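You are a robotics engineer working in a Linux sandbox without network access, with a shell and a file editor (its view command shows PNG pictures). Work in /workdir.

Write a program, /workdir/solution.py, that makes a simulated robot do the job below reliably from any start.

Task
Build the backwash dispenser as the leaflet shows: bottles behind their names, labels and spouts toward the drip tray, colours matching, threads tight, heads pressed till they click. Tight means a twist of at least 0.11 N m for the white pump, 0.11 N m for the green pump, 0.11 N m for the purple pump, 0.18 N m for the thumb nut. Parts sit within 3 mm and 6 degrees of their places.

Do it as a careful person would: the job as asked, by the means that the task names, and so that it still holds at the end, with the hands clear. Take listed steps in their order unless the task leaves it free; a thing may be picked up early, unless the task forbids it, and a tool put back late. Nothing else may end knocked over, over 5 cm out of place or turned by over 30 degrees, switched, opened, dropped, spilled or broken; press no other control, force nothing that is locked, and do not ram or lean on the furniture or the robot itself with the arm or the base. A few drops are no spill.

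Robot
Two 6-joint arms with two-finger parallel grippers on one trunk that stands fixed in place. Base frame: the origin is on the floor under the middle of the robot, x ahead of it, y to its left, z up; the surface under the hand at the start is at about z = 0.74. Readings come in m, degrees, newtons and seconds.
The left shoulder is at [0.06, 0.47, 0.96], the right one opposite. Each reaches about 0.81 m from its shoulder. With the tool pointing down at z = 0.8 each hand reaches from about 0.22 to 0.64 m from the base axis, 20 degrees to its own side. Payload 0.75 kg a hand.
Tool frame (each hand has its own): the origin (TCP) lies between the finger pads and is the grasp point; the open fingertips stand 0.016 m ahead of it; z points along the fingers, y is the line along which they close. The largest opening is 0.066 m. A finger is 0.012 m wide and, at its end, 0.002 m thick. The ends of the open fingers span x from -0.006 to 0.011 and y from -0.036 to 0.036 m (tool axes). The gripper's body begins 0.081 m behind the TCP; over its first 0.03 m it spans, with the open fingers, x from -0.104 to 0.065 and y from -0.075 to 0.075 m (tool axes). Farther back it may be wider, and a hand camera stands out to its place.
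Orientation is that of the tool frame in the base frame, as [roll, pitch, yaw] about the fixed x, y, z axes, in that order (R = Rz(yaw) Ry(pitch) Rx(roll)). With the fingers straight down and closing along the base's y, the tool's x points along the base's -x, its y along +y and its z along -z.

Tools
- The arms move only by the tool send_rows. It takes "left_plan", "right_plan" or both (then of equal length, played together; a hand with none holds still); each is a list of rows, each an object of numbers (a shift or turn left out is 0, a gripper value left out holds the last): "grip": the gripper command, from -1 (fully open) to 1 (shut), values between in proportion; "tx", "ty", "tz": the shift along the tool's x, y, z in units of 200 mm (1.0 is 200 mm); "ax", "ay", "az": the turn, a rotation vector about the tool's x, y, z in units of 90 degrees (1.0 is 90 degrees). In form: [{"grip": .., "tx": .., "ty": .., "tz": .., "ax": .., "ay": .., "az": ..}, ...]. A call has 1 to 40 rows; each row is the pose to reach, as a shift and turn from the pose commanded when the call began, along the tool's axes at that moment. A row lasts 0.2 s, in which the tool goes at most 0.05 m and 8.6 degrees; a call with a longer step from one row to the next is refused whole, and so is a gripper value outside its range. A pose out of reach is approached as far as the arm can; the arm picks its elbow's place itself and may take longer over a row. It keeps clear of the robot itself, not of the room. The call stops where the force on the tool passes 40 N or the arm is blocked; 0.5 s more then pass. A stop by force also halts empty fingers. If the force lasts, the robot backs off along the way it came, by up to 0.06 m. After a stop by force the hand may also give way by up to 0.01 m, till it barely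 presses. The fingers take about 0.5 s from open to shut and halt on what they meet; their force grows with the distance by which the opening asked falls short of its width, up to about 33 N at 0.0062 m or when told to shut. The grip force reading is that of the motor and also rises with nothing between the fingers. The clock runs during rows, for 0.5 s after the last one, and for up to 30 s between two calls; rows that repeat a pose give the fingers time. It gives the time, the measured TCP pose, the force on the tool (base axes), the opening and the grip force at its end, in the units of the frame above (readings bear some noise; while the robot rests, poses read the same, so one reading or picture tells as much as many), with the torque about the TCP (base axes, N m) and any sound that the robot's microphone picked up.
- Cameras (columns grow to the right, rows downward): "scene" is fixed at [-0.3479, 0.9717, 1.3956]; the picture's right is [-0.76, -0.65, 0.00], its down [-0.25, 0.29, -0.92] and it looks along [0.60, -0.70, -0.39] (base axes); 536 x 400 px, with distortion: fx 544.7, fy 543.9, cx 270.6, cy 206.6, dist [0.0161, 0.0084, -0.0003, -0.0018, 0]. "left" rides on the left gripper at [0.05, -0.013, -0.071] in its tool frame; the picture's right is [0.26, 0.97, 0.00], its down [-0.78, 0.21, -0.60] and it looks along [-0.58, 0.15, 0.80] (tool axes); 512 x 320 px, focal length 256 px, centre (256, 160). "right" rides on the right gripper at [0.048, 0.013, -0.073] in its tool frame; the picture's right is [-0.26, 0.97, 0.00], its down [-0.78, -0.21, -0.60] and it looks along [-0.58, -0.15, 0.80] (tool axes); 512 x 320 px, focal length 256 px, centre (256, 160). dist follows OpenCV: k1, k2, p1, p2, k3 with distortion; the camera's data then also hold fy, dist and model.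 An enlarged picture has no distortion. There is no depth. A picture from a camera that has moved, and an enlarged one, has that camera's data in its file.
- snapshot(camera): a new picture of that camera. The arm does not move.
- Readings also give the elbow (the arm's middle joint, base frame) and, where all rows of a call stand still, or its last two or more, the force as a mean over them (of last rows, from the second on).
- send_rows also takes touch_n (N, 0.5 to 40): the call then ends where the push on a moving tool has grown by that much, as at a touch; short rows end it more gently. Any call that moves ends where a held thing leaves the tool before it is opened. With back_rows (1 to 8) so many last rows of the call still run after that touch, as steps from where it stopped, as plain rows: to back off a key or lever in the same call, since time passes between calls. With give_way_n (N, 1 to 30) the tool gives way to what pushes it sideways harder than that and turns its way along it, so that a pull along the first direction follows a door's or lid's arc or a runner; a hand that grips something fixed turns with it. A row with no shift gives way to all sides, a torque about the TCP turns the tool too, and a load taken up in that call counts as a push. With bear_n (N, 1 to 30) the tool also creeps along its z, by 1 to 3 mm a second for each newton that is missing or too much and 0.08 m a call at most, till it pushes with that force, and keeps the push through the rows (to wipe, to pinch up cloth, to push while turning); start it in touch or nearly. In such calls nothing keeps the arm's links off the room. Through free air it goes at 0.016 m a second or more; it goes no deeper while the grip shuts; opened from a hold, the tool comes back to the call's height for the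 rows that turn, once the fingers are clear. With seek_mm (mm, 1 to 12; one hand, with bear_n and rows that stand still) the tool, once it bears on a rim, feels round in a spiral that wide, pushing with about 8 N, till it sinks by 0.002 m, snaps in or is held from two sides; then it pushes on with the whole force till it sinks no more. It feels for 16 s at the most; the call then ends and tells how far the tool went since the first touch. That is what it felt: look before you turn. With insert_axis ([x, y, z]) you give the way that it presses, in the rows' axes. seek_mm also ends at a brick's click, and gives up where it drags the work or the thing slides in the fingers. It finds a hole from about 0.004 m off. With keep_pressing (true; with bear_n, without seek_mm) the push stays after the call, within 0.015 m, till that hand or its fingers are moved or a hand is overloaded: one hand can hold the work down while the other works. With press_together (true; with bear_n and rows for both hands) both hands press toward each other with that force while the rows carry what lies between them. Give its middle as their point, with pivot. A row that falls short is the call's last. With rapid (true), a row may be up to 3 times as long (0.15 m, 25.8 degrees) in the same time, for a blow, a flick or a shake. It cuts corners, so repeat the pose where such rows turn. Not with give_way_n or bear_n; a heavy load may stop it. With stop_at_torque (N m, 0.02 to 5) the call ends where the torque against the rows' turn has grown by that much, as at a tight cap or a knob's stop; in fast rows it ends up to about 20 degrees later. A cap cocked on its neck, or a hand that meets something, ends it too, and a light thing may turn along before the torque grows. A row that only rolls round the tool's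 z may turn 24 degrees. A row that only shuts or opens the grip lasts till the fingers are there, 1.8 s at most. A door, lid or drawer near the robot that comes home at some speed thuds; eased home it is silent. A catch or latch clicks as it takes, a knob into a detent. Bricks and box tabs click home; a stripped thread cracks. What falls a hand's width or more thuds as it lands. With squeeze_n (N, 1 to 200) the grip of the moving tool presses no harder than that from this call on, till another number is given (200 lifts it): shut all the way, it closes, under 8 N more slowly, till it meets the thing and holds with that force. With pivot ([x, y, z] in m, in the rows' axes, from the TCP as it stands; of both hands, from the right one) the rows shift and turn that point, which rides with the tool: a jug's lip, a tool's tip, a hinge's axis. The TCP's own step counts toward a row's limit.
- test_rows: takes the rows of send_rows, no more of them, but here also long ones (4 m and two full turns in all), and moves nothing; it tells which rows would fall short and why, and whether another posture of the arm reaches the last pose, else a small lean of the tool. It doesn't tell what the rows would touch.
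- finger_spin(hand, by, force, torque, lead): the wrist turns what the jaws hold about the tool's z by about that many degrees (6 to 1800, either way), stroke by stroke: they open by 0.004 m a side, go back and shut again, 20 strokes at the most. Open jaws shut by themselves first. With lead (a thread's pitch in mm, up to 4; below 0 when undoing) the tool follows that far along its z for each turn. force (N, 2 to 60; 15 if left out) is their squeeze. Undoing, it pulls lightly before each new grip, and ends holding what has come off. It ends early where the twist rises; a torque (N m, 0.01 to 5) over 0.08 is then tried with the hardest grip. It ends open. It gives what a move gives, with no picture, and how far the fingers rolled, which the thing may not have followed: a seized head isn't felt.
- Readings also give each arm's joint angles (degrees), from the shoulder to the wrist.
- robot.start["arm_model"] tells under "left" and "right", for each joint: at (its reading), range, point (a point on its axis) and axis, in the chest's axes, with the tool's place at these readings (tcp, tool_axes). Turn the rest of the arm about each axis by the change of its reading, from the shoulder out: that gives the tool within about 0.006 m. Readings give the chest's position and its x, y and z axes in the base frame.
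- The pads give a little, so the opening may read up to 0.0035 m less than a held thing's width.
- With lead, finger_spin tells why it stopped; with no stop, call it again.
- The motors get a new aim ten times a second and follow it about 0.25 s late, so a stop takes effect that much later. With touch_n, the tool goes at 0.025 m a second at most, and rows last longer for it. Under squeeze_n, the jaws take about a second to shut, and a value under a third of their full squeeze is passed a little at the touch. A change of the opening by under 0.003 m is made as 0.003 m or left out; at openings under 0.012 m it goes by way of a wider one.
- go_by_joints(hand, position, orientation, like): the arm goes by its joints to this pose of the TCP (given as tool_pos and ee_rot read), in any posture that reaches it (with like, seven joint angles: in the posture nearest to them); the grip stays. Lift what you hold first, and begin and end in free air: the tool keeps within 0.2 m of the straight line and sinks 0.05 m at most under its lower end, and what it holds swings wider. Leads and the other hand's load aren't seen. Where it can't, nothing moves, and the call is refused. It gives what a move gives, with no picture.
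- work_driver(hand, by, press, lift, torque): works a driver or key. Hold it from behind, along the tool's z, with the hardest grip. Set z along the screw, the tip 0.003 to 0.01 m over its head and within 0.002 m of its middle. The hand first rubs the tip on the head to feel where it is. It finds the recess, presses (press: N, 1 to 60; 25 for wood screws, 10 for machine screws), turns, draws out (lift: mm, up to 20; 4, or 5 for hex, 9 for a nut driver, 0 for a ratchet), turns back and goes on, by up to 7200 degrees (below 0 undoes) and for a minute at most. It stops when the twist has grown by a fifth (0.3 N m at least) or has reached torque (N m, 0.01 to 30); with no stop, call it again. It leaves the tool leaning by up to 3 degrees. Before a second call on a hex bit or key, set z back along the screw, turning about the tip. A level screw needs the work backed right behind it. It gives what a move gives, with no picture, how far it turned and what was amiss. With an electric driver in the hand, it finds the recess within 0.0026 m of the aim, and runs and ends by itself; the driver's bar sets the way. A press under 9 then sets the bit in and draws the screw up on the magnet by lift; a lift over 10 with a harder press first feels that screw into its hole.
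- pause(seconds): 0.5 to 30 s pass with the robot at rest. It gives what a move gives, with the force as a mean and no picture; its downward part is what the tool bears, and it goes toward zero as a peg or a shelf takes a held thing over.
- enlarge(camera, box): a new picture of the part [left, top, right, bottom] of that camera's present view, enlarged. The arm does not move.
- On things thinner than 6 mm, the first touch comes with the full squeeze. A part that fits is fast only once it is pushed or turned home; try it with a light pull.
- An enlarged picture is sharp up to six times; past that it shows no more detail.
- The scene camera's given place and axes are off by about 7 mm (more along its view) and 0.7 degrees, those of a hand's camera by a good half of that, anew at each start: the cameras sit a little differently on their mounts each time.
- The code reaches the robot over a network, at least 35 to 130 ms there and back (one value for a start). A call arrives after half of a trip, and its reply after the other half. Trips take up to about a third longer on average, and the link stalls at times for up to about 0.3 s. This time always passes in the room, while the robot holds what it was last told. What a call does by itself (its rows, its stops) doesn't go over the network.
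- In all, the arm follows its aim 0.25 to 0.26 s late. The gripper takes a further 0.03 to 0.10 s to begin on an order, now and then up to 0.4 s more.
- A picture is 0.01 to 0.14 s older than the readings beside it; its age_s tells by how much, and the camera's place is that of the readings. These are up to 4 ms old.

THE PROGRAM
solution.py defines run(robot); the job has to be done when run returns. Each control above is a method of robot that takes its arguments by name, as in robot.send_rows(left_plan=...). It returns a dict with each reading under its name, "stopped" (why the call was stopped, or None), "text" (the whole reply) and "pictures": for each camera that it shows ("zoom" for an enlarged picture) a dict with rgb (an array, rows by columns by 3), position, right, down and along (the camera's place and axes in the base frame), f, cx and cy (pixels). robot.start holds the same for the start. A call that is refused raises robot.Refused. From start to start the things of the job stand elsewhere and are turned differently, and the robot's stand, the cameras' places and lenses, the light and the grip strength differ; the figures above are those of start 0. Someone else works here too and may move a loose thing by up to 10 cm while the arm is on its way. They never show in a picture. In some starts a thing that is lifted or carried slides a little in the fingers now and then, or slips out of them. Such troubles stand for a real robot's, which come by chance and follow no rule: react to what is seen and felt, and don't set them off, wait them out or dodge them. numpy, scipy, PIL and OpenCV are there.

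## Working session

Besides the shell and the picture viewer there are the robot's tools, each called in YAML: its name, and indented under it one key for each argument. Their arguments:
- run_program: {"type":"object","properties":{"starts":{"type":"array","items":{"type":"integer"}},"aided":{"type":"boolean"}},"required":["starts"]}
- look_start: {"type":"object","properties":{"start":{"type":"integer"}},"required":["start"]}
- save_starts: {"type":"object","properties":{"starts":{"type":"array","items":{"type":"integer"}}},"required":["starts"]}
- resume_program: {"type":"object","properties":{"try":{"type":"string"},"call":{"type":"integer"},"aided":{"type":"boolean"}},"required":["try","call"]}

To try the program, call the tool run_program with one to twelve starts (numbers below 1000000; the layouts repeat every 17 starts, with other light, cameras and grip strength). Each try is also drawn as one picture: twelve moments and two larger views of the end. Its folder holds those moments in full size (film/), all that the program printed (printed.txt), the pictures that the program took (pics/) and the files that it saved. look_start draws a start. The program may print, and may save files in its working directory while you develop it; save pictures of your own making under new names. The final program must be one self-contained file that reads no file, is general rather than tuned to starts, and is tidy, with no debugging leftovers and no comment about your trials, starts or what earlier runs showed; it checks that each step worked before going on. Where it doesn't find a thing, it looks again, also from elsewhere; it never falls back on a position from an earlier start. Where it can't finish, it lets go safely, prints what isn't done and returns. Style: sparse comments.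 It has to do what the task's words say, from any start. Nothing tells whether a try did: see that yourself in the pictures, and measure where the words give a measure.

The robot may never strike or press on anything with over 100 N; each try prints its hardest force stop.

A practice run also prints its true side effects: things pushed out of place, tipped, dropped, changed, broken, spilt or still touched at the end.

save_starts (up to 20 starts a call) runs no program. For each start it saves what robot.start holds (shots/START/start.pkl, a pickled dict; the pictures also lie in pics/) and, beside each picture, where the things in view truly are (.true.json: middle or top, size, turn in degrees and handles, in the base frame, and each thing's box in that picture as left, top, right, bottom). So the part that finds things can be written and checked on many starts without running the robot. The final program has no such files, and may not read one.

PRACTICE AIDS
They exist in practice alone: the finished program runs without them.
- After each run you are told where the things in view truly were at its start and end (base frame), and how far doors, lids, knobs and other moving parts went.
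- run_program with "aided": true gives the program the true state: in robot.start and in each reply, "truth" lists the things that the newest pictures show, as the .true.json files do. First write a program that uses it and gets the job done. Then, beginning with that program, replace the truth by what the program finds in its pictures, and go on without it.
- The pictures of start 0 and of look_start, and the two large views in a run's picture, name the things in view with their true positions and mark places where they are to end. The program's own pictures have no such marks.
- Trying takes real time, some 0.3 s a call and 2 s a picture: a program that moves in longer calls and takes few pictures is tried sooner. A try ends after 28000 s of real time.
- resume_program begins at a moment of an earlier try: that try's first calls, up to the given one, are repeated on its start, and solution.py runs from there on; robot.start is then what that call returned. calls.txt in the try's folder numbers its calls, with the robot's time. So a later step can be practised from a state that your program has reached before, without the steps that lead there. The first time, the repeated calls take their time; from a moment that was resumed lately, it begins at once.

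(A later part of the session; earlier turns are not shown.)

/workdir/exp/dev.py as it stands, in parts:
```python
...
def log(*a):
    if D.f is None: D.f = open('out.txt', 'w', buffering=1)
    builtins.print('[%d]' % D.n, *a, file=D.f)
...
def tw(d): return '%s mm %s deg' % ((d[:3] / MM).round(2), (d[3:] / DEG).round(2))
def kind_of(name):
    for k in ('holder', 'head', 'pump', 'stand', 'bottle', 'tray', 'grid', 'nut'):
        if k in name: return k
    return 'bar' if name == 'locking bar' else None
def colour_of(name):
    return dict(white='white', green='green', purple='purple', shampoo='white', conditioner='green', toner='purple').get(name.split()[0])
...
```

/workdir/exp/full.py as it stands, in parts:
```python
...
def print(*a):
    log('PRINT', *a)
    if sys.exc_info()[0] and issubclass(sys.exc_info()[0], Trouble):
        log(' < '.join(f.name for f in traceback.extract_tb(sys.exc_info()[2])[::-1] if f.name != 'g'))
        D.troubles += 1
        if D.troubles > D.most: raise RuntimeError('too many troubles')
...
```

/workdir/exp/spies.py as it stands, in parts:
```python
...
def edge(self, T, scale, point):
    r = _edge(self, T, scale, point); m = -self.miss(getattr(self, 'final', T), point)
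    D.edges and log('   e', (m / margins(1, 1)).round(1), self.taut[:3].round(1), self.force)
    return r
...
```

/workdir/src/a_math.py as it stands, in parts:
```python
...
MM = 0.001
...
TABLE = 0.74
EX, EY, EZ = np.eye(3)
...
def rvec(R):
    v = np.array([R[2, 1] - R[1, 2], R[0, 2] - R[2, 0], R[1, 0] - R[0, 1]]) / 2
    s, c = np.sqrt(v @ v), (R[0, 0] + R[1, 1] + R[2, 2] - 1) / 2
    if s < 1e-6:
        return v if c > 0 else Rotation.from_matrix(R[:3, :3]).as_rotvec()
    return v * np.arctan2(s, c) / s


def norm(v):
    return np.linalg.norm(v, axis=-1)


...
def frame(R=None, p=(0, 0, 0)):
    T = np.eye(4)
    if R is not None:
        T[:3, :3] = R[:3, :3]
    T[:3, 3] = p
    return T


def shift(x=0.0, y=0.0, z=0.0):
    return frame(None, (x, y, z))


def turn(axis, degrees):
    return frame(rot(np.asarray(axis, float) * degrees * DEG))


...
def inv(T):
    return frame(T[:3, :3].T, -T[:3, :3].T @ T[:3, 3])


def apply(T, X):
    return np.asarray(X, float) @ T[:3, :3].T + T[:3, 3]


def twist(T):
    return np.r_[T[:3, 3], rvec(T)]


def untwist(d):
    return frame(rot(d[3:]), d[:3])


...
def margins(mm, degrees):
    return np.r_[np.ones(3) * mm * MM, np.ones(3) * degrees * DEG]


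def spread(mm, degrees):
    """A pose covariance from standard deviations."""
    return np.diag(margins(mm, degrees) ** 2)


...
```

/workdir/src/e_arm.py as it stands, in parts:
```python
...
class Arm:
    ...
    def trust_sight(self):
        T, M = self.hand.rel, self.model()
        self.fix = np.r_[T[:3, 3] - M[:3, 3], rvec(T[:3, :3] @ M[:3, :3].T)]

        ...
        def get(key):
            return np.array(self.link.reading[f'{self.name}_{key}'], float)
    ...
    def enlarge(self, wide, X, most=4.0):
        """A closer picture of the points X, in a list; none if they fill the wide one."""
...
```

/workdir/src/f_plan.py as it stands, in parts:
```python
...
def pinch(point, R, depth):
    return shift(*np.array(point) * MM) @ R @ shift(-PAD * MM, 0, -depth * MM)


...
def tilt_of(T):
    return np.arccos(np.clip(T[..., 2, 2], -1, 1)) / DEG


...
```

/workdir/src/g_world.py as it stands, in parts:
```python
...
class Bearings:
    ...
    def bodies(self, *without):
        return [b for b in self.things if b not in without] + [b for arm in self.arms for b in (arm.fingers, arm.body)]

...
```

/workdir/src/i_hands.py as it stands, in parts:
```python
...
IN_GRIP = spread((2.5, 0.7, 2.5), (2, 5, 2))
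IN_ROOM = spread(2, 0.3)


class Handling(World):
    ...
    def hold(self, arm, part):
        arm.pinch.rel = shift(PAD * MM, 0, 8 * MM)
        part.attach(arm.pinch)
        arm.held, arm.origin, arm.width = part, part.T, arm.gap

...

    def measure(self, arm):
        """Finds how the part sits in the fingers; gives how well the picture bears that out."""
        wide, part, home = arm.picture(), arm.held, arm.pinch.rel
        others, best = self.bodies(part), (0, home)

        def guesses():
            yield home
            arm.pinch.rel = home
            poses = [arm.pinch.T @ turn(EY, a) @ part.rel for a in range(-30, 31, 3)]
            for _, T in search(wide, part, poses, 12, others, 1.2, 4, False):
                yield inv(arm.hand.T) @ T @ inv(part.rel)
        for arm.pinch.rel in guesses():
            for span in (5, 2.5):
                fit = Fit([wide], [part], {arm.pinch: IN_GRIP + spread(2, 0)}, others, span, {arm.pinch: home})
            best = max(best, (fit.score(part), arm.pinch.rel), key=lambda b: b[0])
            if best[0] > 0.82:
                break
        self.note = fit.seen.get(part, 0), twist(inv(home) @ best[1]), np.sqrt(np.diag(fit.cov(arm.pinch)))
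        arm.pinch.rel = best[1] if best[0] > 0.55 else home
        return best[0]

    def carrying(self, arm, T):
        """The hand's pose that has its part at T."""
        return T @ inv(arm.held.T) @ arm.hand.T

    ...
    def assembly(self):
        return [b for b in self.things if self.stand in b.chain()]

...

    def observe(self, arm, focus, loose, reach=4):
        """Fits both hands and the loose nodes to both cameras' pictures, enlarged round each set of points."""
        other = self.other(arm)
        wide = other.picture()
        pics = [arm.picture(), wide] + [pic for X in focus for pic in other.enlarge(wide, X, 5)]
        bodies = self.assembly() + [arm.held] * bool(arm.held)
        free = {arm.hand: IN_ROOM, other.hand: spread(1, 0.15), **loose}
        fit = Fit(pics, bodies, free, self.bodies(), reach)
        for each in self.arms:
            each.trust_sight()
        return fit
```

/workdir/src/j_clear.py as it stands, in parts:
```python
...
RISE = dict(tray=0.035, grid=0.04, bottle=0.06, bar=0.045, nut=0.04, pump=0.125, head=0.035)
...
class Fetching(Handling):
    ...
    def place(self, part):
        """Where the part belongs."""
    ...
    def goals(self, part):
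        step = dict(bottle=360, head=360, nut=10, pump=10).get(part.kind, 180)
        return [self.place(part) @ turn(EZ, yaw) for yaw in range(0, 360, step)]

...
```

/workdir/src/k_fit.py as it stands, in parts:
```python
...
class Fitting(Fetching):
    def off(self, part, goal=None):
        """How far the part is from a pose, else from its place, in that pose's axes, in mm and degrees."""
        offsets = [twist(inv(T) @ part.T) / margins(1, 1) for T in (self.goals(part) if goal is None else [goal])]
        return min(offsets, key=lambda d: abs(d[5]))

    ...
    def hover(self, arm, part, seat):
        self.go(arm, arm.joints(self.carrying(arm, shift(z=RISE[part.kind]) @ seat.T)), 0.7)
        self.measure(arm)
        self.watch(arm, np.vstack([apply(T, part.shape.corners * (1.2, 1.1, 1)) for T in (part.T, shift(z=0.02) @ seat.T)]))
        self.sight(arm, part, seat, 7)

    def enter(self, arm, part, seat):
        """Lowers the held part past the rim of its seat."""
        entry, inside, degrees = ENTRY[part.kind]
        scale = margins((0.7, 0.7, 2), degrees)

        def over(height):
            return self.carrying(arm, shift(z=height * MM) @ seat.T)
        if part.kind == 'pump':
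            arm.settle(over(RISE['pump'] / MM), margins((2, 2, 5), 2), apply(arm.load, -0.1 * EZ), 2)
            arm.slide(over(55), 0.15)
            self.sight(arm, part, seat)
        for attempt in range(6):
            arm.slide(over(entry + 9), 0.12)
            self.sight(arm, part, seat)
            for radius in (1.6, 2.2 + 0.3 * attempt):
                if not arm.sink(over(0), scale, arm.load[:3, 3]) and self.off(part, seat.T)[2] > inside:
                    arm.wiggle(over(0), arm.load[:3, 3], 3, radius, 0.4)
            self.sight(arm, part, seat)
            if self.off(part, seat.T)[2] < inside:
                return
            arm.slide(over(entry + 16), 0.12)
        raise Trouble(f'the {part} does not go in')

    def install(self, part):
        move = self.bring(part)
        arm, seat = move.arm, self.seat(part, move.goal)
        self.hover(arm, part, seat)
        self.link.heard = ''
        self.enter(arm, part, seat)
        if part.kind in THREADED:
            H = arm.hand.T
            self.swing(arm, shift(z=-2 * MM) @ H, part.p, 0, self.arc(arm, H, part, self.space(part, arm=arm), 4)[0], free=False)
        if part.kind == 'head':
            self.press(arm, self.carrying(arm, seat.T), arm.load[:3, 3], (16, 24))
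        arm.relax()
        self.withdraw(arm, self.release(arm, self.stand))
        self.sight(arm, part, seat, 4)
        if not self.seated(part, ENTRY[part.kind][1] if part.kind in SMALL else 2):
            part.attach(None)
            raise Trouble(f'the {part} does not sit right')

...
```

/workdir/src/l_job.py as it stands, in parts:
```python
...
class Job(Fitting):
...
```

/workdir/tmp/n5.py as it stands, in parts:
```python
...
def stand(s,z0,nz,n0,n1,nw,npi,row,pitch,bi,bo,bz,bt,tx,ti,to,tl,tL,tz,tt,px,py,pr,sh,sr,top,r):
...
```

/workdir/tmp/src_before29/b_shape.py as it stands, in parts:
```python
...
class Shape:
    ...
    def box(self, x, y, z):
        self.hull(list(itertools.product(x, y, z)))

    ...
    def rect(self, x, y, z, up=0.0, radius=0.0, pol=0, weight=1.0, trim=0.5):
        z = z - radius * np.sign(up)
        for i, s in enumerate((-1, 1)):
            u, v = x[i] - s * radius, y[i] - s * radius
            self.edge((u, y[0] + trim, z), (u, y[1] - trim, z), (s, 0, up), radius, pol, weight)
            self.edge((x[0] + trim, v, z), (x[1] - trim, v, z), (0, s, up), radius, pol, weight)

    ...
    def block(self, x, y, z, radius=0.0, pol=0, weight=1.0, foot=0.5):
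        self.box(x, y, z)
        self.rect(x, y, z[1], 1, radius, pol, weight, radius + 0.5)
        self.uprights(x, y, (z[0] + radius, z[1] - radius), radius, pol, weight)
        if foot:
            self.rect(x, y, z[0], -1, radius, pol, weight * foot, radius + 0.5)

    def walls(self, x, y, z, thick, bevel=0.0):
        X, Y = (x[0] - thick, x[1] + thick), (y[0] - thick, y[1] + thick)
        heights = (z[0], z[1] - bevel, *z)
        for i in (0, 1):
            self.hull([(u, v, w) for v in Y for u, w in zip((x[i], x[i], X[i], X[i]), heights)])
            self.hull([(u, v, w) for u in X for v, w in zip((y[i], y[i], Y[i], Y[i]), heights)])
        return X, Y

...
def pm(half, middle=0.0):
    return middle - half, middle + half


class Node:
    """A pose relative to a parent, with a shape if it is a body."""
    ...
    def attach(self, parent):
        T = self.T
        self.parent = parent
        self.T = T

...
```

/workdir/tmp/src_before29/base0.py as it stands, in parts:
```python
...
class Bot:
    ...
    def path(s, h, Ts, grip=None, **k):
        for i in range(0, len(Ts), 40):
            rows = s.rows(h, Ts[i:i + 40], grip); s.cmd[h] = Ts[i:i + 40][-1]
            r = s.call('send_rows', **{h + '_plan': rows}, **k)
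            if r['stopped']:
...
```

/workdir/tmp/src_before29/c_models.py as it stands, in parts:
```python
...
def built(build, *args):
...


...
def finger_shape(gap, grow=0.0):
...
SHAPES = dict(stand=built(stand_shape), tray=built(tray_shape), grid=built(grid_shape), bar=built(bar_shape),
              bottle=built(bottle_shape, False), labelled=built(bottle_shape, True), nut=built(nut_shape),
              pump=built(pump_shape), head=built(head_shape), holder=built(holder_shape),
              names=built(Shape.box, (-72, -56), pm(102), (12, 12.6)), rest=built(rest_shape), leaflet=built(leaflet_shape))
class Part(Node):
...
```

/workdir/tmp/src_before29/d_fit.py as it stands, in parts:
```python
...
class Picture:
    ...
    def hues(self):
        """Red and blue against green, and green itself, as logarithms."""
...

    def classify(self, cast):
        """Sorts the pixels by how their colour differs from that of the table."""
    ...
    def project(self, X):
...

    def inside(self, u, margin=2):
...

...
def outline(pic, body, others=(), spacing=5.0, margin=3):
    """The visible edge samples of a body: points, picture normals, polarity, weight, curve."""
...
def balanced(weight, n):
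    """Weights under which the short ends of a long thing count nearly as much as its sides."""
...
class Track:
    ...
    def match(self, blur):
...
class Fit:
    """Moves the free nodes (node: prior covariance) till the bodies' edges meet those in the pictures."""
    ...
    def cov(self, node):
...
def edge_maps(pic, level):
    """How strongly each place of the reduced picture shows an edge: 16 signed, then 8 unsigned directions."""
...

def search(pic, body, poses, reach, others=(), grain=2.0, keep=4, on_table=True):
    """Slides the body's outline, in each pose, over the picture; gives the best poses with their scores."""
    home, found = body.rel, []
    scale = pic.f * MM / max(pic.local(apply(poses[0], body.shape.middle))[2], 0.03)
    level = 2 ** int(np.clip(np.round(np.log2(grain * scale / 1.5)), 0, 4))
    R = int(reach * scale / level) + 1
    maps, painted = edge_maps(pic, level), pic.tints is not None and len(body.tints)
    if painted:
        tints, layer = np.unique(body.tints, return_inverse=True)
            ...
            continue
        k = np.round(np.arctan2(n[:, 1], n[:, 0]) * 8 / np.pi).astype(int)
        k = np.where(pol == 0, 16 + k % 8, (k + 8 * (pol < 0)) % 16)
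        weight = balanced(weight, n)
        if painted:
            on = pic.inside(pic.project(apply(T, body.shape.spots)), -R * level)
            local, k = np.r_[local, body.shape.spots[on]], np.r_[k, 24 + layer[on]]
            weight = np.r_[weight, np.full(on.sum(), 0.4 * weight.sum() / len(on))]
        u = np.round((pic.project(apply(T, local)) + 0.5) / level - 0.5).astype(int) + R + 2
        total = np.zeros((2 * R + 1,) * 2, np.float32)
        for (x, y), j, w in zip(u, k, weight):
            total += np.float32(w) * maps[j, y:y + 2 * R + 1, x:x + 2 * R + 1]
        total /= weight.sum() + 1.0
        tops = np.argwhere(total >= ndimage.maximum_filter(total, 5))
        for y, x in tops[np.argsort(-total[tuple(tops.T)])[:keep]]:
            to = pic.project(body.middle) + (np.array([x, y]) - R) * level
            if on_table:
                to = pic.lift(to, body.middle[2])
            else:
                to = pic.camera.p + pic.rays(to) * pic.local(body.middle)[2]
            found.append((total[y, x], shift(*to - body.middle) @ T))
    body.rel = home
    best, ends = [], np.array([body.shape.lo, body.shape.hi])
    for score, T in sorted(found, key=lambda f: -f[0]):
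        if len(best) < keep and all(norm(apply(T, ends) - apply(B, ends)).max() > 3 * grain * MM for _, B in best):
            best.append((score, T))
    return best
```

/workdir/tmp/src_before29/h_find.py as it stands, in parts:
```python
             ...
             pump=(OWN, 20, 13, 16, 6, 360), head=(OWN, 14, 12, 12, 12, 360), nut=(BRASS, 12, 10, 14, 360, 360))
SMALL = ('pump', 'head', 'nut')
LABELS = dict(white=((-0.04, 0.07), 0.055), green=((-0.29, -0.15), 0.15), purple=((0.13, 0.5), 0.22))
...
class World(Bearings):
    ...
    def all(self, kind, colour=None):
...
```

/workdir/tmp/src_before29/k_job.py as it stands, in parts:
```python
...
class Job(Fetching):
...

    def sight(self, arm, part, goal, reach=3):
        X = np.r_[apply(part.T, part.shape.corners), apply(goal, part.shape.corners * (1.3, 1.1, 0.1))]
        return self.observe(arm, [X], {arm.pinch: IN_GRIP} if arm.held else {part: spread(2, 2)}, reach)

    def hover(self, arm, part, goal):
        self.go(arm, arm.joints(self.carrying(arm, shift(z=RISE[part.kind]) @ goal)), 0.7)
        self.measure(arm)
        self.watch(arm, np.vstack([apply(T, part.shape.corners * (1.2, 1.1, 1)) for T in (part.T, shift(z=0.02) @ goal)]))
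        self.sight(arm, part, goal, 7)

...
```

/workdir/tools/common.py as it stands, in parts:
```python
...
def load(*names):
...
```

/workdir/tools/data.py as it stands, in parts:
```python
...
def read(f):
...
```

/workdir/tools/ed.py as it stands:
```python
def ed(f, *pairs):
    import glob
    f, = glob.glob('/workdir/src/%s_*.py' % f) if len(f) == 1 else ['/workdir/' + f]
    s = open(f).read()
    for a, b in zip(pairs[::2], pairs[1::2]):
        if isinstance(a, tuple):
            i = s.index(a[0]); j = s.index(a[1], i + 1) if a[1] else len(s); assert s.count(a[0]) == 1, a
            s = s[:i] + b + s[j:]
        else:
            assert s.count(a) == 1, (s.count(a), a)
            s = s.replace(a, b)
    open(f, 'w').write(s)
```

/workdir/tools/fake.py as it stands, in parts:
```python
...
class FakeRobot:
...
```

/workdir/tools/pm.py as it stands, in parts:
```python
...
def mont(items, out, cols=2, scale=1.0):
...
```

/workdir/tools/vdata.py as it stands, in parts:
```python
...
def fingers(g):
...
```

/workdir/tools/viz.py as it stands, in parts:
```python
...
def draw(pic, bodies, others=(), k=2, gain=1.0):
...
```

```bash
cd /workdir && python - <<'EOF'
import pickle,numpy as np
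L=pickle.load(open('runs/030_start56/log.pkl','rb'))['calls']
for c in L[691:692]+L[1001:1002]: print(c['stopped'], [l for l in c['text'].splitlines() if not l.startswith(('left','right','chest'))])
EOF
cat tools/common.py tools/fake.py tools/viz.py; ls -d runs/02[0-9]* runs/030*; grep -c sight runs/02[0-9]*/out.txt | grep -v ':0'
```

```text
stopped in row 4 (left hand): the torque grew by the amount asked; the commanded pose is now the measured one ['clock: 1037.8', 'stopped in row 4 (left hand): the torque grew by the amount asked; the commanded pose is now the measured one']
stopped in row 4 (left hand): the torque grew by the amount asked; the commanded pose is now the measured one ['clock: 1576.4', 'stopped in row 4 (left hand): the torque grew by the amount asked; the commanded pose is now the measured one']
import pickle, glob, sys, os, time
sys.path.insert(0,'/workdir/tools')
from pm import mont
def load(*names):
    g = sys._getframe(1).f_globals
    for n in names:
        for f in sorted(glob.glob('/workdir/src/%s_*.py' % n)):
            exec(compile(open(f).read(), f, 'exec'), g)
    exec(compile(open('/workdir/tools/viz.py').read(), 'viz', 'exec'), g)
import json
class FakeRobot:
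    class Refused(Exception): pass
    def __init__(s, n): s.start = pickle.load(open('/workdir/shots/%d/start.pkl' % n, 'rb'))
def truth_of(n):
    T = {}
    for f in glob.glob('/workdir/shots/%d/pics/*.true.json' % n):
        for t in json.load(open(f))['things']: T[t['name'], tuple(t['centre'])] = t
    for rec in pickle.load(open('/workdir/tools/views.pkl', 'rb')):
        if rec['dir'].endswith('start%d' % n):
            for t in rec['truth']:
                if 'nut' in t['name'] or t['name'] not in [k[0] for k in T]: T[t['name'], tuple(t['centre'])] = t
    return list(T.values())
np.set_printoptions(precision=2, suppress=True, linewidth=170)
def cam_of(p): return frame(Rotation.from_matrix(np.c_[p['right'], p['down'], p['along']]).as_matrix(), p['position'])
def draw(pic, bodies, others=(), k=2, gain=1.0):
    im = cv2.resize((255*(pic.rgb/255.)**(1/gain)).astype(np.uint8), None, fx=k, fy=k, interpolation=cv2.INTER_CUBIC)
    for b in bodies:
        t = Track(pic, b, list(others) + list(bodies), 1.5)
        if not len(t.local): continue
        hit = t.match(0.35)[4] > 0.25
        for u, h in zip(t.u, hit):
            cv2.circle(im, tuple(int(round(v)) for v in ((u + .5) * k - .5) * 16), 14, (0, 255, 0) if h else (255, 0, 0), -1, cv2.LINE_AA, 4)
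    return im
def ortho(pic, T, xr, yr, res=0.2, grid=10, gain=1.0):
    xs = np.arange(xr[0], xr[1], res); ys = np.arange(yr[1], yr[0], -res)
    X = np.stack([*np.meshgrid(xs, ys), np.zeros((len(ys), len(xs)))], -1) * MM
    im = sample((255*(pic.rgb/255.)**(1/gain)).astype(np.uint8), pic.project(apply(T, X)))
    for x in range(int(np.ceil(xr[0] / grid)) * grid, int(xr[1]), grid):
        for y in range(int(np.ceil(yr[0] / grid)) * grid, int(yr[1]), grid):
            cv2.drawMarker(im, (round((x - xr[0]) / res), round((yr[1] - y) / res)), (255, 0, 0) if x and y else (0, 255, 255), cv2.MARKER_CROSS, 4)
        cv2.putText(im, str(x), (round((x - xr[0]) / res) - 8, im.shape[0] - 3), 0, 0.3, (0, 0, 255))
    for y in range(int(np.ceil(yr[0] / grid)) * grid, int(yr[1]), grid):
        cv2.putText(im, str(y), (0, round((yr[1] - y) / res) + 3), 0, 0.3, (0, 0, 255))
    return im
runs/020_start35
runs/020_start37
runs/021_start35
runs/021_start36
runs/021_start37
runs/021_start38
runs/022_start36
runs/023_start34
runs/023_start36
runs/023_start38
runs/023_start39
runs/024_start35
runs/024_start37
runs/024_start39
runs/025_start36
runs/025_start37
runs/026_start39
runs/027_start39
runs/028_start35
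runs/029_start51
runs/029_start56
runs/029_start57
runs/029_start61
runs/030_start51
runs/030_start56
runs/030_start57
runs/030_start61
runs/020_start35/out.txt:19
runs/020_start37/out.txt:11
runs/021_start35/out.txt:18
runs/021_start36/out.txt:3
runs/021_start37/out.txt:16
runs/021_start38/out.txt:3
runs/024_start35/out.txt:44
runs/024_start37/out.txt:24
runs/024_start39/out.txt:44
runs/028_start35/out.txt:3
```

```bash
cd /workdir && cat > tools/replay.py <<'EOF'
"""exec: replays logged sight() calls"""
import sys,re; sys.path.insert(0,'/workdir/tools')
from common import *; load(*'abcdefghijkl'); exec(open('/workdir/tools/data.py').read())
def sights(dirs):
    for d in dirs:
        kind=None
        for l in open(d+'/out.txt'):
            m=re.match(r'\[(\d+)\] (sight|plan ==== (?:white |green |purple )?(\w+))',l)
            if m and m[3]: kind=m[3]
            elif m: yield d,int(m[1]),kind
W0=Job(FakeRobot(0))
def set_arm(w,p):
    a=w.arms[p['arm']=='right']; a.q=p['q']; a.hand.rel=p['H']; a.camera.rel=p['mount']; a.gap=p['gap']; a.fingers.shape=finger_shape(round(float(a.gap)),0.8); a.trust_sight=lambda:None
    def picture(box=None):
        pic=Picture(p,a.camera); h=pic.hues.reshape(-1,3); h=h[h[:,2]>np.percentile(h[:,2],60)]; pic.classify(np.median(h[:,:2],axis=0)); return pic
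    a.picture=picture; a.held=None; return a
def set_things(w,p):
    w.things=[Part(k,T,c) for k,c,T in p['things']]; w.stand,w.leaflet=w.things[:2]; w.parts=[b for b in w.things[2:] if b.kind!='rest']; w.bench=w.stand.T; w.names.parent=w.stand
    nuts=w.all('nut')
    if len(nuts)==2 and nuts[0].p[1]<nuts[1].p[1]: w.parts.remove(nuts[0]); w.parts.append(nuts[0])
    for b in w.parts:
        if b.kind=='bottle' and b.colour: b.shape=SHAPES['labelled']
        if b.kind in RISE and norm(b.p-w.place(b)[:3,3])<.012: b.attach(w.stand)
def stage_sight(d,n,kind):
    w=W0; z=glob.glob(d+'/p%05dz.pkl'%n); k=n-len(z); own,obs=read(d+'/p%05dw.pkl'%k),read(d+'/p%05dw.pkl'%(k-1))
    arm,other=set_arm(w,own),set_arm(w,obs); set_things(w,own); Z=[read(f) for f in z]
    other.enlarge=lambda *a:[Picture(p,other.camera) for p in Z]
    if own['held']:
        part=w.things[own['held']]; w.hold(arm,part)
    else: part=min(w.all(kind),key=lambda b:norm(b.middle-apply(arm.hand.T,(0,0,.06))))
    if part.kind=='nut' and norm((part.p-w.place(part)[:3,3])[:2])>.1: b=w.all('nut')[0]; w.parts.remove(b); w.parts.append(b)
    goal=min(w.goals(part),key=lambda T:norm(rvec(inv(T)@part.T)))
    truth=[t for p in [own,obs]+Z for t in p['truth'] or []]
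    return w,arm,part,w.seat(part,goal),truth
def error(w,part,truth):
    T=[t for t in truth if kind_of(t['name'])==part.kind and part.colour in (None,colour_of(t['name']))]; S=[t for t in truth if 'stand' in t['name']]
    if not T or not S: return None
    t=min(T,key=lambda t:norm(t['centre']-part.middle)); P=frame(w.stand.T,(*S[0]['centre'][:2],TABLE))@inv(w.stand.T)@part.T
    return np.r_[(apply(P,part.shape.middle)-t['centre'])/MM,tilt_of(P)-t['tilt']]
EOF
cat > tmp/m27.py <<'EOF'
exec(open('tools/replay.py').read())
for d,n,kind in [('runs/030_start51',202,'grid'),('runs/030_start61',170,'tray'),('runs/030_start56',866,'pump')]:
    w,arm,part,seat,truth=stage_sight(d,n,kind); o=w.other(arm); H=o.hand.rel; A=arm.hand.rel
    print(error(w,part,truth)); print(w.sight(arm,part,seat,7),error(w,part,truth),tw(twist(inv(H)@o.hand.rel)),tw(twist(inv(A)@arm.hand.rel)))
    for f in sorted(glob.glob(d+'/p*w.pkl')):
        if n-4<=int(f[-10:-5])<=n+6:
            p=read(f)
            if p['arm']==o.name: print('  ',f[-10:-5],p['q'],tw(twist(inv(H)@p['H'])))
EOF
python tmp/m27.py
```

```text
[1.68 1.41 5.6  6.68]
0.7023028607891308 [1.2  1.31 5.49 5.7 ] [-0.17  0.27  0.1 ] mm [-0.06 -0.01  0.14] deg [-0.41  0.53 -0.49] mm [ 0.11 -0.11  0.15] deg
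   00199 [-23.45  38.36  67.81 -27.17  58.75 106.03] [ 0.76 -1.02 -0.88] mm [0.   0.26 0.12] deg
   00200 [-23.45  38.36  67.81 -27.17  58.75 106.03] [0. 0. 0.] mm [0. 0. 0.] deg
   00204 [-23.42  38.47  67.61 -27.33  58.68 106.37] [-0.21  1.43  0.15] mm [-0.25 -0.11  0.41] deg
[  0.7  -11.8    1.12   0.51]
0.866795569110696 [ 0.18 -8.89  0.57  0.94] [-1.35  0.68 -0.04] mm [-0.14 -0.18  0.02] deg [-0.64  0.37  0.33] mm [0.09 0.02 0.09] deg
   00167 [ 64.06  28.21  94.42 -43.2   39.42  30.13] [0.89 0.96 0.43] mm [ 0.52  0.37 -0.02] deg
   00168 [ 64.06  28.21  94.42 -43.2   39.42  30.13] [0. 0. 0.] mm [0. 0. 0.] deg
   00172 [ 64.02  28.15  94.48 -43.22  39.    30.1 ] [-2.43  0.94 -0.14] mm [-0.34 -0.53  0.01] deg
[-3.34  2.42 -4.   -7.06]
0.7732585486121177 [-5.21  0.98 -1.96 -6.17] [-0.46  0.35  0.16] mm [0.04 0.02 0.03] deg [-2.28  1.22 -0.45] mm [ 0.07 -0.03  0.14] deg
   00863 [45.95 25.22 76.19 18.71 54.93 34.84] [-2.87 -1.31 -0.29] mm [-0.21  0.69  0.11] deg
   00864 [45.95 25.22 76.19 18.71 54.93 34.84] [0. 0. 0.] mm [0. 0. 0.] deg
   00869 [45.94 25.24 76.13 18.76 54.88 34.9 ] [-0.83  0.68  0.08] mm [-0.04 -0.03  0.12] deg
```

```bash
cd /workdir && cat > tmp/m28.py <<'EOF'
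exec(open('tools/replay.py').read())
A=sys.argv[1:]; out=[]; t0=time.time(); rng=np.random.default_rng(1); noise=float(A[1])
for i,(d,n,kind) in enumerate(sights(sorted(glob.glob(A[0])))):
    if len(A)>2 and kind not in A[2:]: continue
    w,arm,part,seat,truth=stage_sight(d,n,kind)
    if arm.held: arm.pinch.rel=arm.pinch.rel@untwist(noise*rng.normal(0,1,6)*margins((3,.3,3),(.5,5,.5)))
    e0=error(w,part,truth); s=w.sight(arm,part,seat); e=error(w,part,truth)
    if e is not None: out.append((d[5:],n,kind,bool(arm.held),s,e0,e))
for kind in RISE:
    E=np.array([o[6] for o in out if o[2]==kind])
    if len(E): bad=(np.abs(E)>(2.2,2.5,2.2,2.5)).any(1); print(kind,len(E),'bad',bad.sum(),'mean',E[~bad].mean(0),'sd',E[~bad].std(0),'score %.2f'%np.median([o[4] for o in out if o[2]==kind]))
B=[o for o in out if (np.abs(o[6])>(2.2,2.5,2.2,2.5)).any()]
for o in B[::max(1,len(B)//12)]: print(*o[:4],'%.2f'%o[4],o[5].round(1),o[6].round(1))
print('%.2f s each'%((time.time()-t0)/len(out)))
EOF
export OMP_NUM_THREADS=1 OPENBLAS_NUM_THREADS=1; python tmp/m28.py 'runs/0[23][04]_start[356][15-9]' 0 | grep -v start
cat > tmp/p4.py <<'EOF'
from ed import ed
ed('d', ("def search(", "        u = np.round((pic.project(apply(T, local))"), '''def level_for(pic, X, grain):
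    """How far to reduce the picture for a pixel to span some mm at X."""
    return 2 ** int(np.clip(np.round(np.log2(grain * pic.f * MM / max(pic.local(X)[2], 0.03) / 1.5)), 0, 4))


def layers(n, pol):
    k = np.round(np.arctan2(n[:, 1], n[:, 0]) * 8 / np.pi).astype(int)
    return np.where(pol == 0, 16 + k % 8, (k + 8 * (pol < 0)) % 16)


def distinct(found, shape, apart, keep):
    best, ends = [], np.array([shape.lo, shape.hi])
    for score, T in sorted(found, key=lambda f: -f[0]):
        if len(best) < keep and all(norm(apply(T, ends) - apply(B, ends)).max() > apart * MM for _, B in best):
            best.append((score, T))
    return best


def sweep(pics, body, poses, shifts, others, keep=4, grain=1.2):
    """Tries each pose with each shift against the edges in several pictures; gives the best."""
    home, found = body.rel, []
    for body.T in poses:
        total, mass = np.zeros(len(shifts)), 1.0
        for pic in pics:
            level = level_for(pic, body.middle, grain)
            local, n, pol, weight, _ = outline(pic, body, others, 4.0 * level, -8 * level)
            if len(local) > 5:
                maps, u = edge_maps(pic, level), pic.project(apply(body.T, local) + shifts[:, None])
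                x, y = np.clip((u + 0.5) // level, 0, np.array(maps.shape[:0:-1]) - 1).astype(int).transpose(2, 0, 1)
                total += np.where(pic.inside(u), maps[layers(n, pol), y, x], 0.4) @ balanced(weight, n)
                mass += weight.sum()
        found += [(total[k] / mass, shift(*shifts[k]) @ body.T) for k in np.argsort(-total)[:12]]
    body.rel = home
    return [T for _, T in distinct(found, body.shape, 3 * grain, keep)]


def search(pic, body, poses, reach, others=(), grain=2.0, keep=4, on_table=True):
    """Slides the body's outline, in each pose, over the picture; gives the best poses with their scores."""
    home, found, middle = body.rel, [], apply(poses[0], body.shape.middle)
    level = level_for(pic, middle, grain)
    R = int(reach * MM * pic.f / max(pic.local(middle)[2], 0.03) / level) + 1
    maps, painted = edge_maps(pic, level), pic.tints is not None and len(body.tints)
    if painted:
        tints, layer = np.unique(body.tints, return_inverse=True)
        maps = np.r_[maps, [cv2.resize(np.float32(pic.tints & t > 0), maps.shape[:0:-1], interpolation=cv2.INTER_AREA)
                            for t in tints]]
    maps = np.pad(maps, ((0, 0), (2 * R + 2,) * 2, (2 * R + 2,) * 2), constant_values=0.25)
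    for T in poses:
        body.T = T
        local, n, pol, weight, _ = outline(pic, body, others, 4.0 * level, -R * level)
        if len(local) < 6:
            continue
        k, weight = layers(n, pol), balanced(weight, n)
        if painted:
            on = pic.inside(pic.project(apply(T, body.shape.spots)), -R * level)
            local, k = np.r_[local, body.shape.spots[on]], np.r_[k, 24 + layer[on]]
            weight = np.r_[weight, np.full(on.sum(), 0.4 * weight.sum() / len(on))]
''', ("""    body.rel = home
    best, ends = [], np.array([body.shape.lo""", None), """    body.rel = home
    return distinct(found, body.shape, 3 * grain, keep)
""")
ed('i', ("    def measure(", "    def carrying("), '''    def best_fit(self, pics, part, node, cov, poses):
        """Fits the part, by moving the node, from where it is and from other poses; keeps the best and gives its score."""
        home, start, others, best = node.rel, part.T, self.bodies(part), (-1, 0, None)
        carrier = inv(start) @ node.T
        for T in [start] + poses:
            node.T = T @ carrier
            fit = Fit(pics, [part], {node: cov}, others, 3)
            moved = norm(apply(part.T, part.shape.corners) - apply(start, part.shape.corners)).max()
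            best = max(best, (fit.score(part) - 0.25 * np.sqrt(moved), fit.score(part), node.rel), key=lambda b: b[0])
        self.note = fit.seen.get(part, 0), twist(inv(home) @ best[2]), np.sqrt(np.diag(fit.cov(node)))
        node.rel = best[2] if best[1] > 0.55 else home
        return best[1]

    def measure(self, arm, pics=None):
        """Finds how the part sits in the fingers, in which it may slide and pivot."""
        pics, part, P = pics or [arm.picture()], arm.held, arm.pinch.T
        poses = [P @ turn(EY, a) @ part.rel for a in 6 * np.sinh(np.arange(-13, 14) / 5)]
        shifts = np.array([x * P[:3, 0] + z * P[:3, 2] for x in range(-8, 9) for z in range(-8, 9)]) * 1.5 * MM
        return self.best_fit(pics, part, arm.pinch, IN_GRIP, sweep(pics, part, poses, shifts, self.bodies(part)))

''', ("    def observe(", None), '''    def sight(self, arm, part, seat):
        """Fits both hands, a part and what it is to sit on to both cameras' pictures."""
        other, fixed = self.other(arm), [b for b in self.assembly() if b is not part]
        X = np.r_[apply(part.T, part.shape.corners), apply(seat.T, part.shape.corners * (1.3, 1.1, 0.1))]
        wide = other.picture()
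        pics = [arm.picture(), wide] + other.enlarge(wide, X, 5)
        free = {arm.hand: spread(2, 0.3), other.hand: spread(1.5, 0.3)}
        if seat.parent is not self.stand:
            free[seat.parent] = spread((0.5, 0.5, 0.05), 0.02)
        priors = {node: node.rel for node in free}
        Fit(pics, fixed, free, self.bodies(), 6)
        if arm.held:
            free[arm.pinch] = IN_GRIP
            self.measure(arm, pics)
        else:
            free[part] = spread(2, (2, 2, 0.01 if part.kind in ROUND else 2))
            shifts = np.array(list(itertools.product(range(-4, 5), range(-6, 7), range(-4, 5)))) * 1.5 * MM
            poses = sweep(pics, part, [part.T, seat.T], shifts, self.bodies(part))
            self.best_fit(pics, part, part, free[part], [seat.T] + poses)
        fit = Fit(pics, fixed + [part], free, self.bodies(), 2, priors)
        for each in self.arms:
            each.trust_sight()
        return fit.score(part)
''', "IN_ROOM = spread(2, 0.3)\n", "")
ed('h', "SMALL = ('pump', 'head', 'nut')", "SMALL, ROUND = ('pump', 'head', 'nut'), ('pump', 'nut')")
ed('k', ("    def sight(", "    def hover("), "", "self.sight(arm, part, seat, 7)", "self.sight(arm, part, seat)", "self.sight(arm, part, seat, 4)", "self.sight(arm, part, seat)")
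EOF
PYTHONPATH=tools python tmp/p4.py; python tmp/m28.py 'runs/0[23][04]_start[356][15-9]' 0
```

```text
tray 64 bad 25 mean [0.01 0.19 0.72 0.35] sd [0.38 0.78 0.52 0.92] score 0.93
grid 59 bad 28 mean [ 0.08  0.24  1.15 -0.24] sd [0.47 0.61 0.77 1.08] score 0.80
bottle 53 bad 3 mean [-0.13  0.36  0.15  0.15] sd [0.73 0.67 0.42 0.34] score 0.91
bar 16 bad 0 mean [-0.11  0.17  0.14  0.18] sd [0.41 0.7  0.31 0.62] score 0.96
nut 24 bad 10 mean [0.5  0.32 0.41 0.21] sd [0.67 0.66 0.33 0.49] score 0.87
pump 42 bad 4 mean [ 0.05  0.4  -0.37  0.26] sd [0.84 0.74 0.42 0.48] score 0.90
head 20 bad 0 mean [-0.73 -0.24  0.21 -0.12] sd [0.38 0.39 0.36 0.8 ] score 0.91
0.13 s each
tray 64 bad 21 mean [-0.03 -0.17  0.58  0.44] sd [0.44 0.9  0.5  0.84] score 0.96
grid 59 bad 25 mean [-0.04  0.01  1.29  0.31] sd [0.4  0.57 0.53 0.9 ] score 0.84
bottle 53 bad 1 mean [-0.15  0.36  0.22  0.22] sd [0.77 0.78 0.5  0.39] score 0.92
bar 16 bad 0 mean [-0.12  0.17  0.13  0.22] sd [0.4  0.7  0.31 0.63] score 0.96
nut 24 bad 5 mean [0.39 0.29 0.38 0.6 ] sd [0.68 0.6  0.35 0.57] score 0.88
pump 42 bad 2 mean [-0.06  0.4  -0.36  0.26] sd [0.76 0.86 0.45 0.52] score 0.90
head 20 bad 1 mean [-0.75 -0.25  0.2   0.05] sd [0.41 0.43 0.35 0.74] score 0.91
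020_start35 55 tray True 0.98 [-0.1  0.2  0.1  0.1] [-0.5 -3.2  1.3 -0.5]
020_start37 109 tray True 0.94 [ 0.   0.3  0.2 -0.5] [-0.5  1.7  2.5  1.5]
024_start35 102 grid True 0.84 [ 1.2 -0.5  2.   0.6] [ 0.7 -0.1  2.6  1.7]
024_start39 53 tray True 0.97 [ 0.6 -0.6  0.3  0.5] [-0.2 -4.3  1.7  0.9]
024_start39 110 grid True 0.84 [ 0.3 -0.4  1.1 -1.9] [-0.3 -0.9  2.6 -1.6]
024_start39 328 nut True 0.93 [-3.6  1.5  0.2 -0.4] [-3.6  2.   0.2 -0.1]
024_start39 585 pump True 0.91 [-0.2  1.6 -1.3  0.2] [ 1.1  1.9 -0.4  4. ]
030_start51 257 grid True 0.68 [-0.1  0.6  6.1 -5.1] [-0.  -0.8  2.2 -0.2]
030_start51 337 grid True 0.73 [ 0.2 -0.2 -1.8 -3.4] [ 0.6 -0.6  6.3 -1.8]
030_start56 268 grid True 0.84 [ 0.2  0.4  1.2 -0.3] [-0.3 -1.4  2.3  0. ]
030_start61 222 tray True 0.87 [ 2.9 -8.3  7.5 -1. ] [ 3.8  0.5 -2.4  2. ]
030_start61 276 tray True 0.88 [ 4.7 -8.5  7.  -5.3] [ 3.8  1.2 -2.1 -2.1]
030_start61 321 tray True 0.82 [  5.9 -11.9   8.1  -8. ] [ 4.7 -1.3 -2.3 -1.7]
030_start61 367 tray True 0.84 [  6.2 -13.2   8.8  -3.6] [ 5.2 -0.8 -2.5 -1. ]
0.67 s each
```

```bash
cd /workdir && cat > tmp/m29.py <<'EOF'
exec(open('tools/replay.py').read())
A=sys.argv[1:]; ims=[]
for a in A[2:]:
    d,n,kind,which=a.split(','); w,arm,part,seat,truth=stage_sight('runs/0%s_start%s'%tuple(d.split('/')),int(n),kind)
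    s=w.sight(arm,part,seat); print(a,s,error(w,part,truth),w.off(part)); o=w.other(arm)
    for k in which:
        pic=dict(o=arm.picture,w=o.picture,z=lambda:o.enlarge()[0])[k]()
        ims.append((a,draw(pic,[part],w.bodies(),float(A[0]),float(A[1]))))
mont(ims,'tmp/a.png',2)
EOF
python tmp/m29.py 1.5 1.8 24/39,53,tray,oz 24/39,110,grid,oz
```

```text
24/39,53,tray,oz 0.9650540355478915 [-0.16 -4.34  1.71  0.9 ] [-1.49 -4.33  1.71 -0.21  0.87 -0.01]
24/39,110,grid,oz 0.8428500653314553 [-0.32 -0.87  2.62 -1.64] [-0.2   1.81  3.63 -0.17  2.36 -0.15]
```

View /workdir/tmp/a.png

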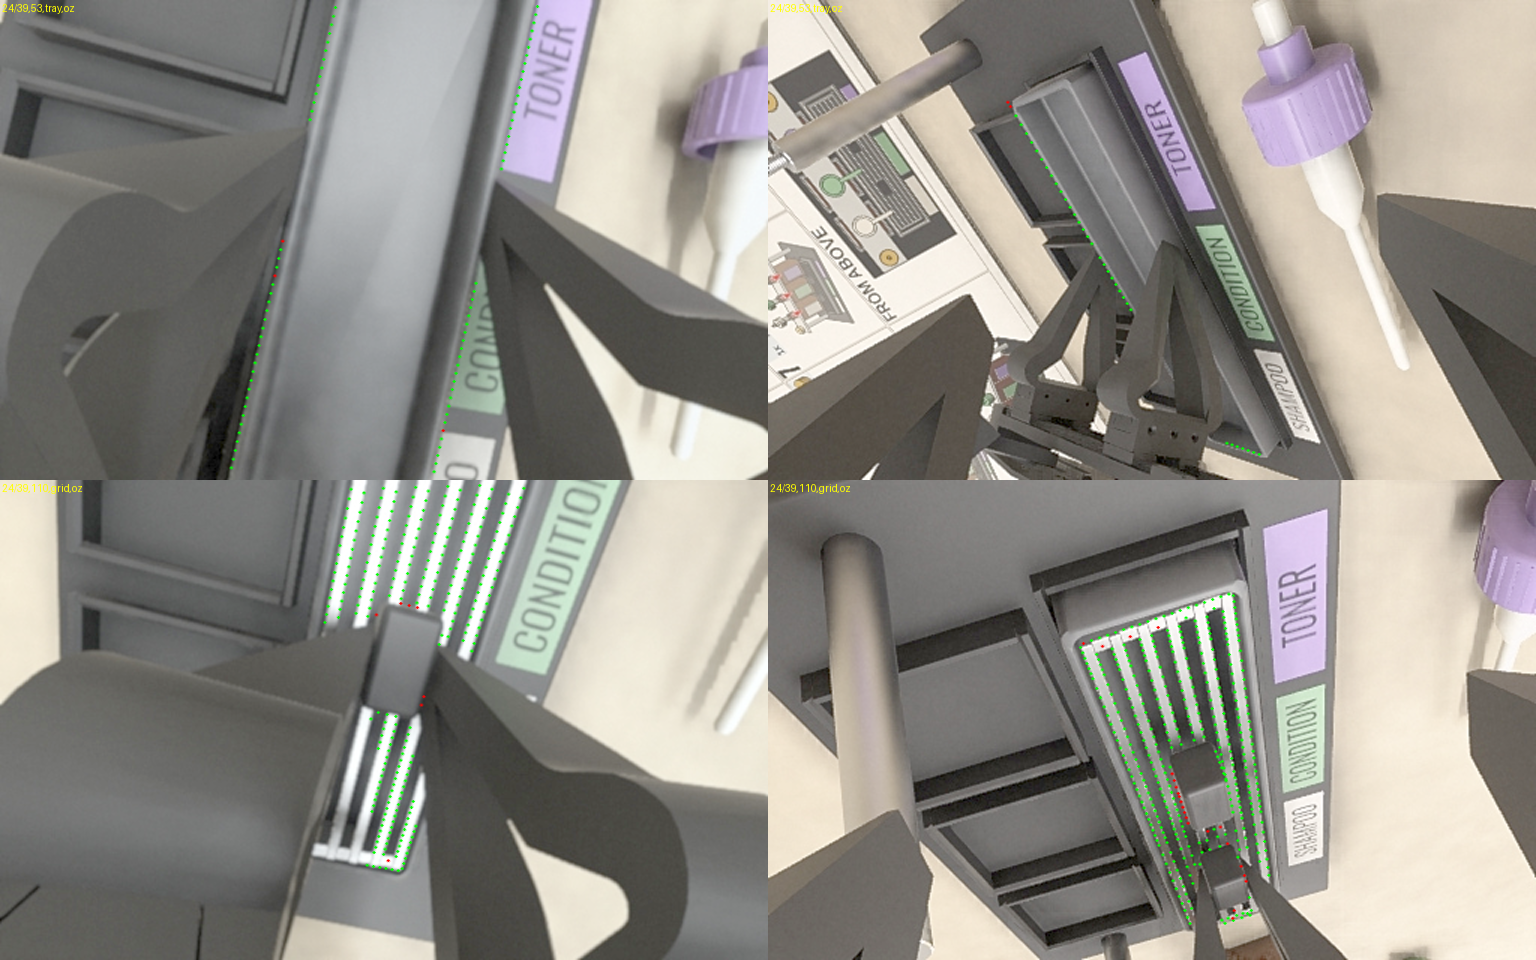

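```bash
cd /workdir && cat > tmp/m30.py <<'EOF'
exec(open('tools/replay.py').read())
KIND=sys.argv[1]
def tray(s,P):
    s.box(pm(23), pm(105), (0, 2.5)); s.walls(pm(20.5), pm(102.5), (0, 18), 2.5)
    s.rect(pm(P['a']), pm(P['b']), P['z'], 1, P['r'], trim=3)
    s.rect(pm(P['a']), pm(P['b']), 0, -1, P['r'], weight=0.4, trim=3)
    for k in (-1,1):
        s.edge((k*(P['ia']+P['ir']),-100,P['z']-P['ir']),(k*(P['ia']+P['ir']),100,P['z']-P['ir']),(-k,0,1),P['ir'])
        s.edge((-18,k*(P['ib']+P['ir']),P['z']-P['ir']),(18,k*(P['ib']+P['ir']),P['z']-P['ir']),(0,-k,1),P['ir'])
def grid(s,P):
    s.box(pm(19), pm(101), (0, P['z']))
    s.rect(pm(P['a']), pm(P['b']), P['z'], 1)
    for y in (-P['hy'], P['hy']): s.block(pm(P['ha']), pm(P['hb'], y), (P['z'], P['hz']), P['r'], pol=1, weight=2, foot=0.3)
    for x in (-2,-1,0,1,2): s.rect(pm(P['sa'], x*P['sp']/2), pm(P['sb']), P['z'], pol=1, weight=0.15)
P=dict(tray=dict(a=23.2,b=105.1,z=18,r=2.4,ia=20.5,ib=102.5,ir=.8),grid=dict(z=12,a=19,b=101,hy=35,ha=7.1,hb=12,hz=30,r=3,sa=2,sp=14,sb=98))[KIND]
S=[]
for d,n,kind in sights(sorted(glob.glob('runs/0[23][014]_start[356][15-9]'))):
    if kind not in (('tray','grid') if KIND=='tray' else ('grid','bottle')) or '61' in d: continue
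    w,arm,part,seat,truth=stage_sight(d,n,kind)
    if kind==KIND and arm.held or kind!=KIND and n%4: continue
    w.sight(arm,part,seat); b=w.all(KIND)[0]; e=error(w,b,truth)
    t=[t for t in truth if KIND in t['name']]
    if not t or t[0]['centre'][2]>dict(tray=.7615,grid=.7715)[KIND]: continue
    b.T=min(w.goals(b),key=lambda T:norm(rvec(inv(T)@b.T))); o=w.other(arm)
    pics=[arm.picture(),o.picture()]+o.enlarge()
    for p in pics: p.camera=Node(p.camera.T)
    others=[Node(x.T,None,x.shape,x.eye and Node(x.eye.T)) for x in w.bodies(b) if norm(x.middle-b.middle)<.25]
    S.append((pics,Node(b.T),b.T,others))
print(len(S))
def score(P):
    sh=built(dict(tray=tray,grid=grid)[KIND],P); f=s=0
    for pics,b,T,others in S:
        b.shape=sh; b.T=T; fit=Fit(pics,[b],{b:spread((1.5,2,.15),(.05,.05,.5))},others,3); f+=fit.found.get(b,0); s+=fit.seen.get(b,0)
    return f/s
best=score(P); print(best)
for step in (.5,.25):
    for k in P:
        for sg in (1,-1):
            moved=False
            while P[k]+sg*step>0:
                Q=dict(P); Q[k]+=sg*step; v=score(Q)
                if v<best+.0007: break
                P,best,moved=Q,v,True
            if moved: break
    print('%.3f'%best,{k:round(v,2) for k,v in P.items()},flush=True)
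EOF
export OMP_NUM_THREADS=1 OPENBLAS_NUM_THREADS=1; (python tmp/m30.py tray > tmp/o1.txt 2>&1 & python tmp/m30.py grid > tmp/o2.txt 2>&1; wait); cat tmp/o1.txt tmp/o2.txt
```

```text
25
0.924786958191787
0.938 {'a': 23.2, 'b': 105.1, 'z': 18.5, 'r': 2.9, 'ia': 20.5, 'ib': 102.5, 'ir': 0.8}
0.938 {'a': 23.2, 'b': 105.1, 'z': 18.5, 'r': 2.9, 'ia': 20.5, 'ib': 102.5, 'ir': 0.8}
29
0.7942530803567105
0.880 {'z': 14.0, 'a': 19, 'b': 101, 'hy': 35, 'ha': 7.6, 'hb': 12, 'hz': 30.5, 'r': 4.0, 'sa': 2, 'sp': 14, 'sb': 96.5}
0.888 {'z': 14.0, 'a': 19.25, 'b': 101, 'hy': 35, 'ha': 7.85, 'hb': 12, 'hz': 30.5, 'r': 4.0, 'sa': 2, 'sp': 14, 'sb': 96.5}
```

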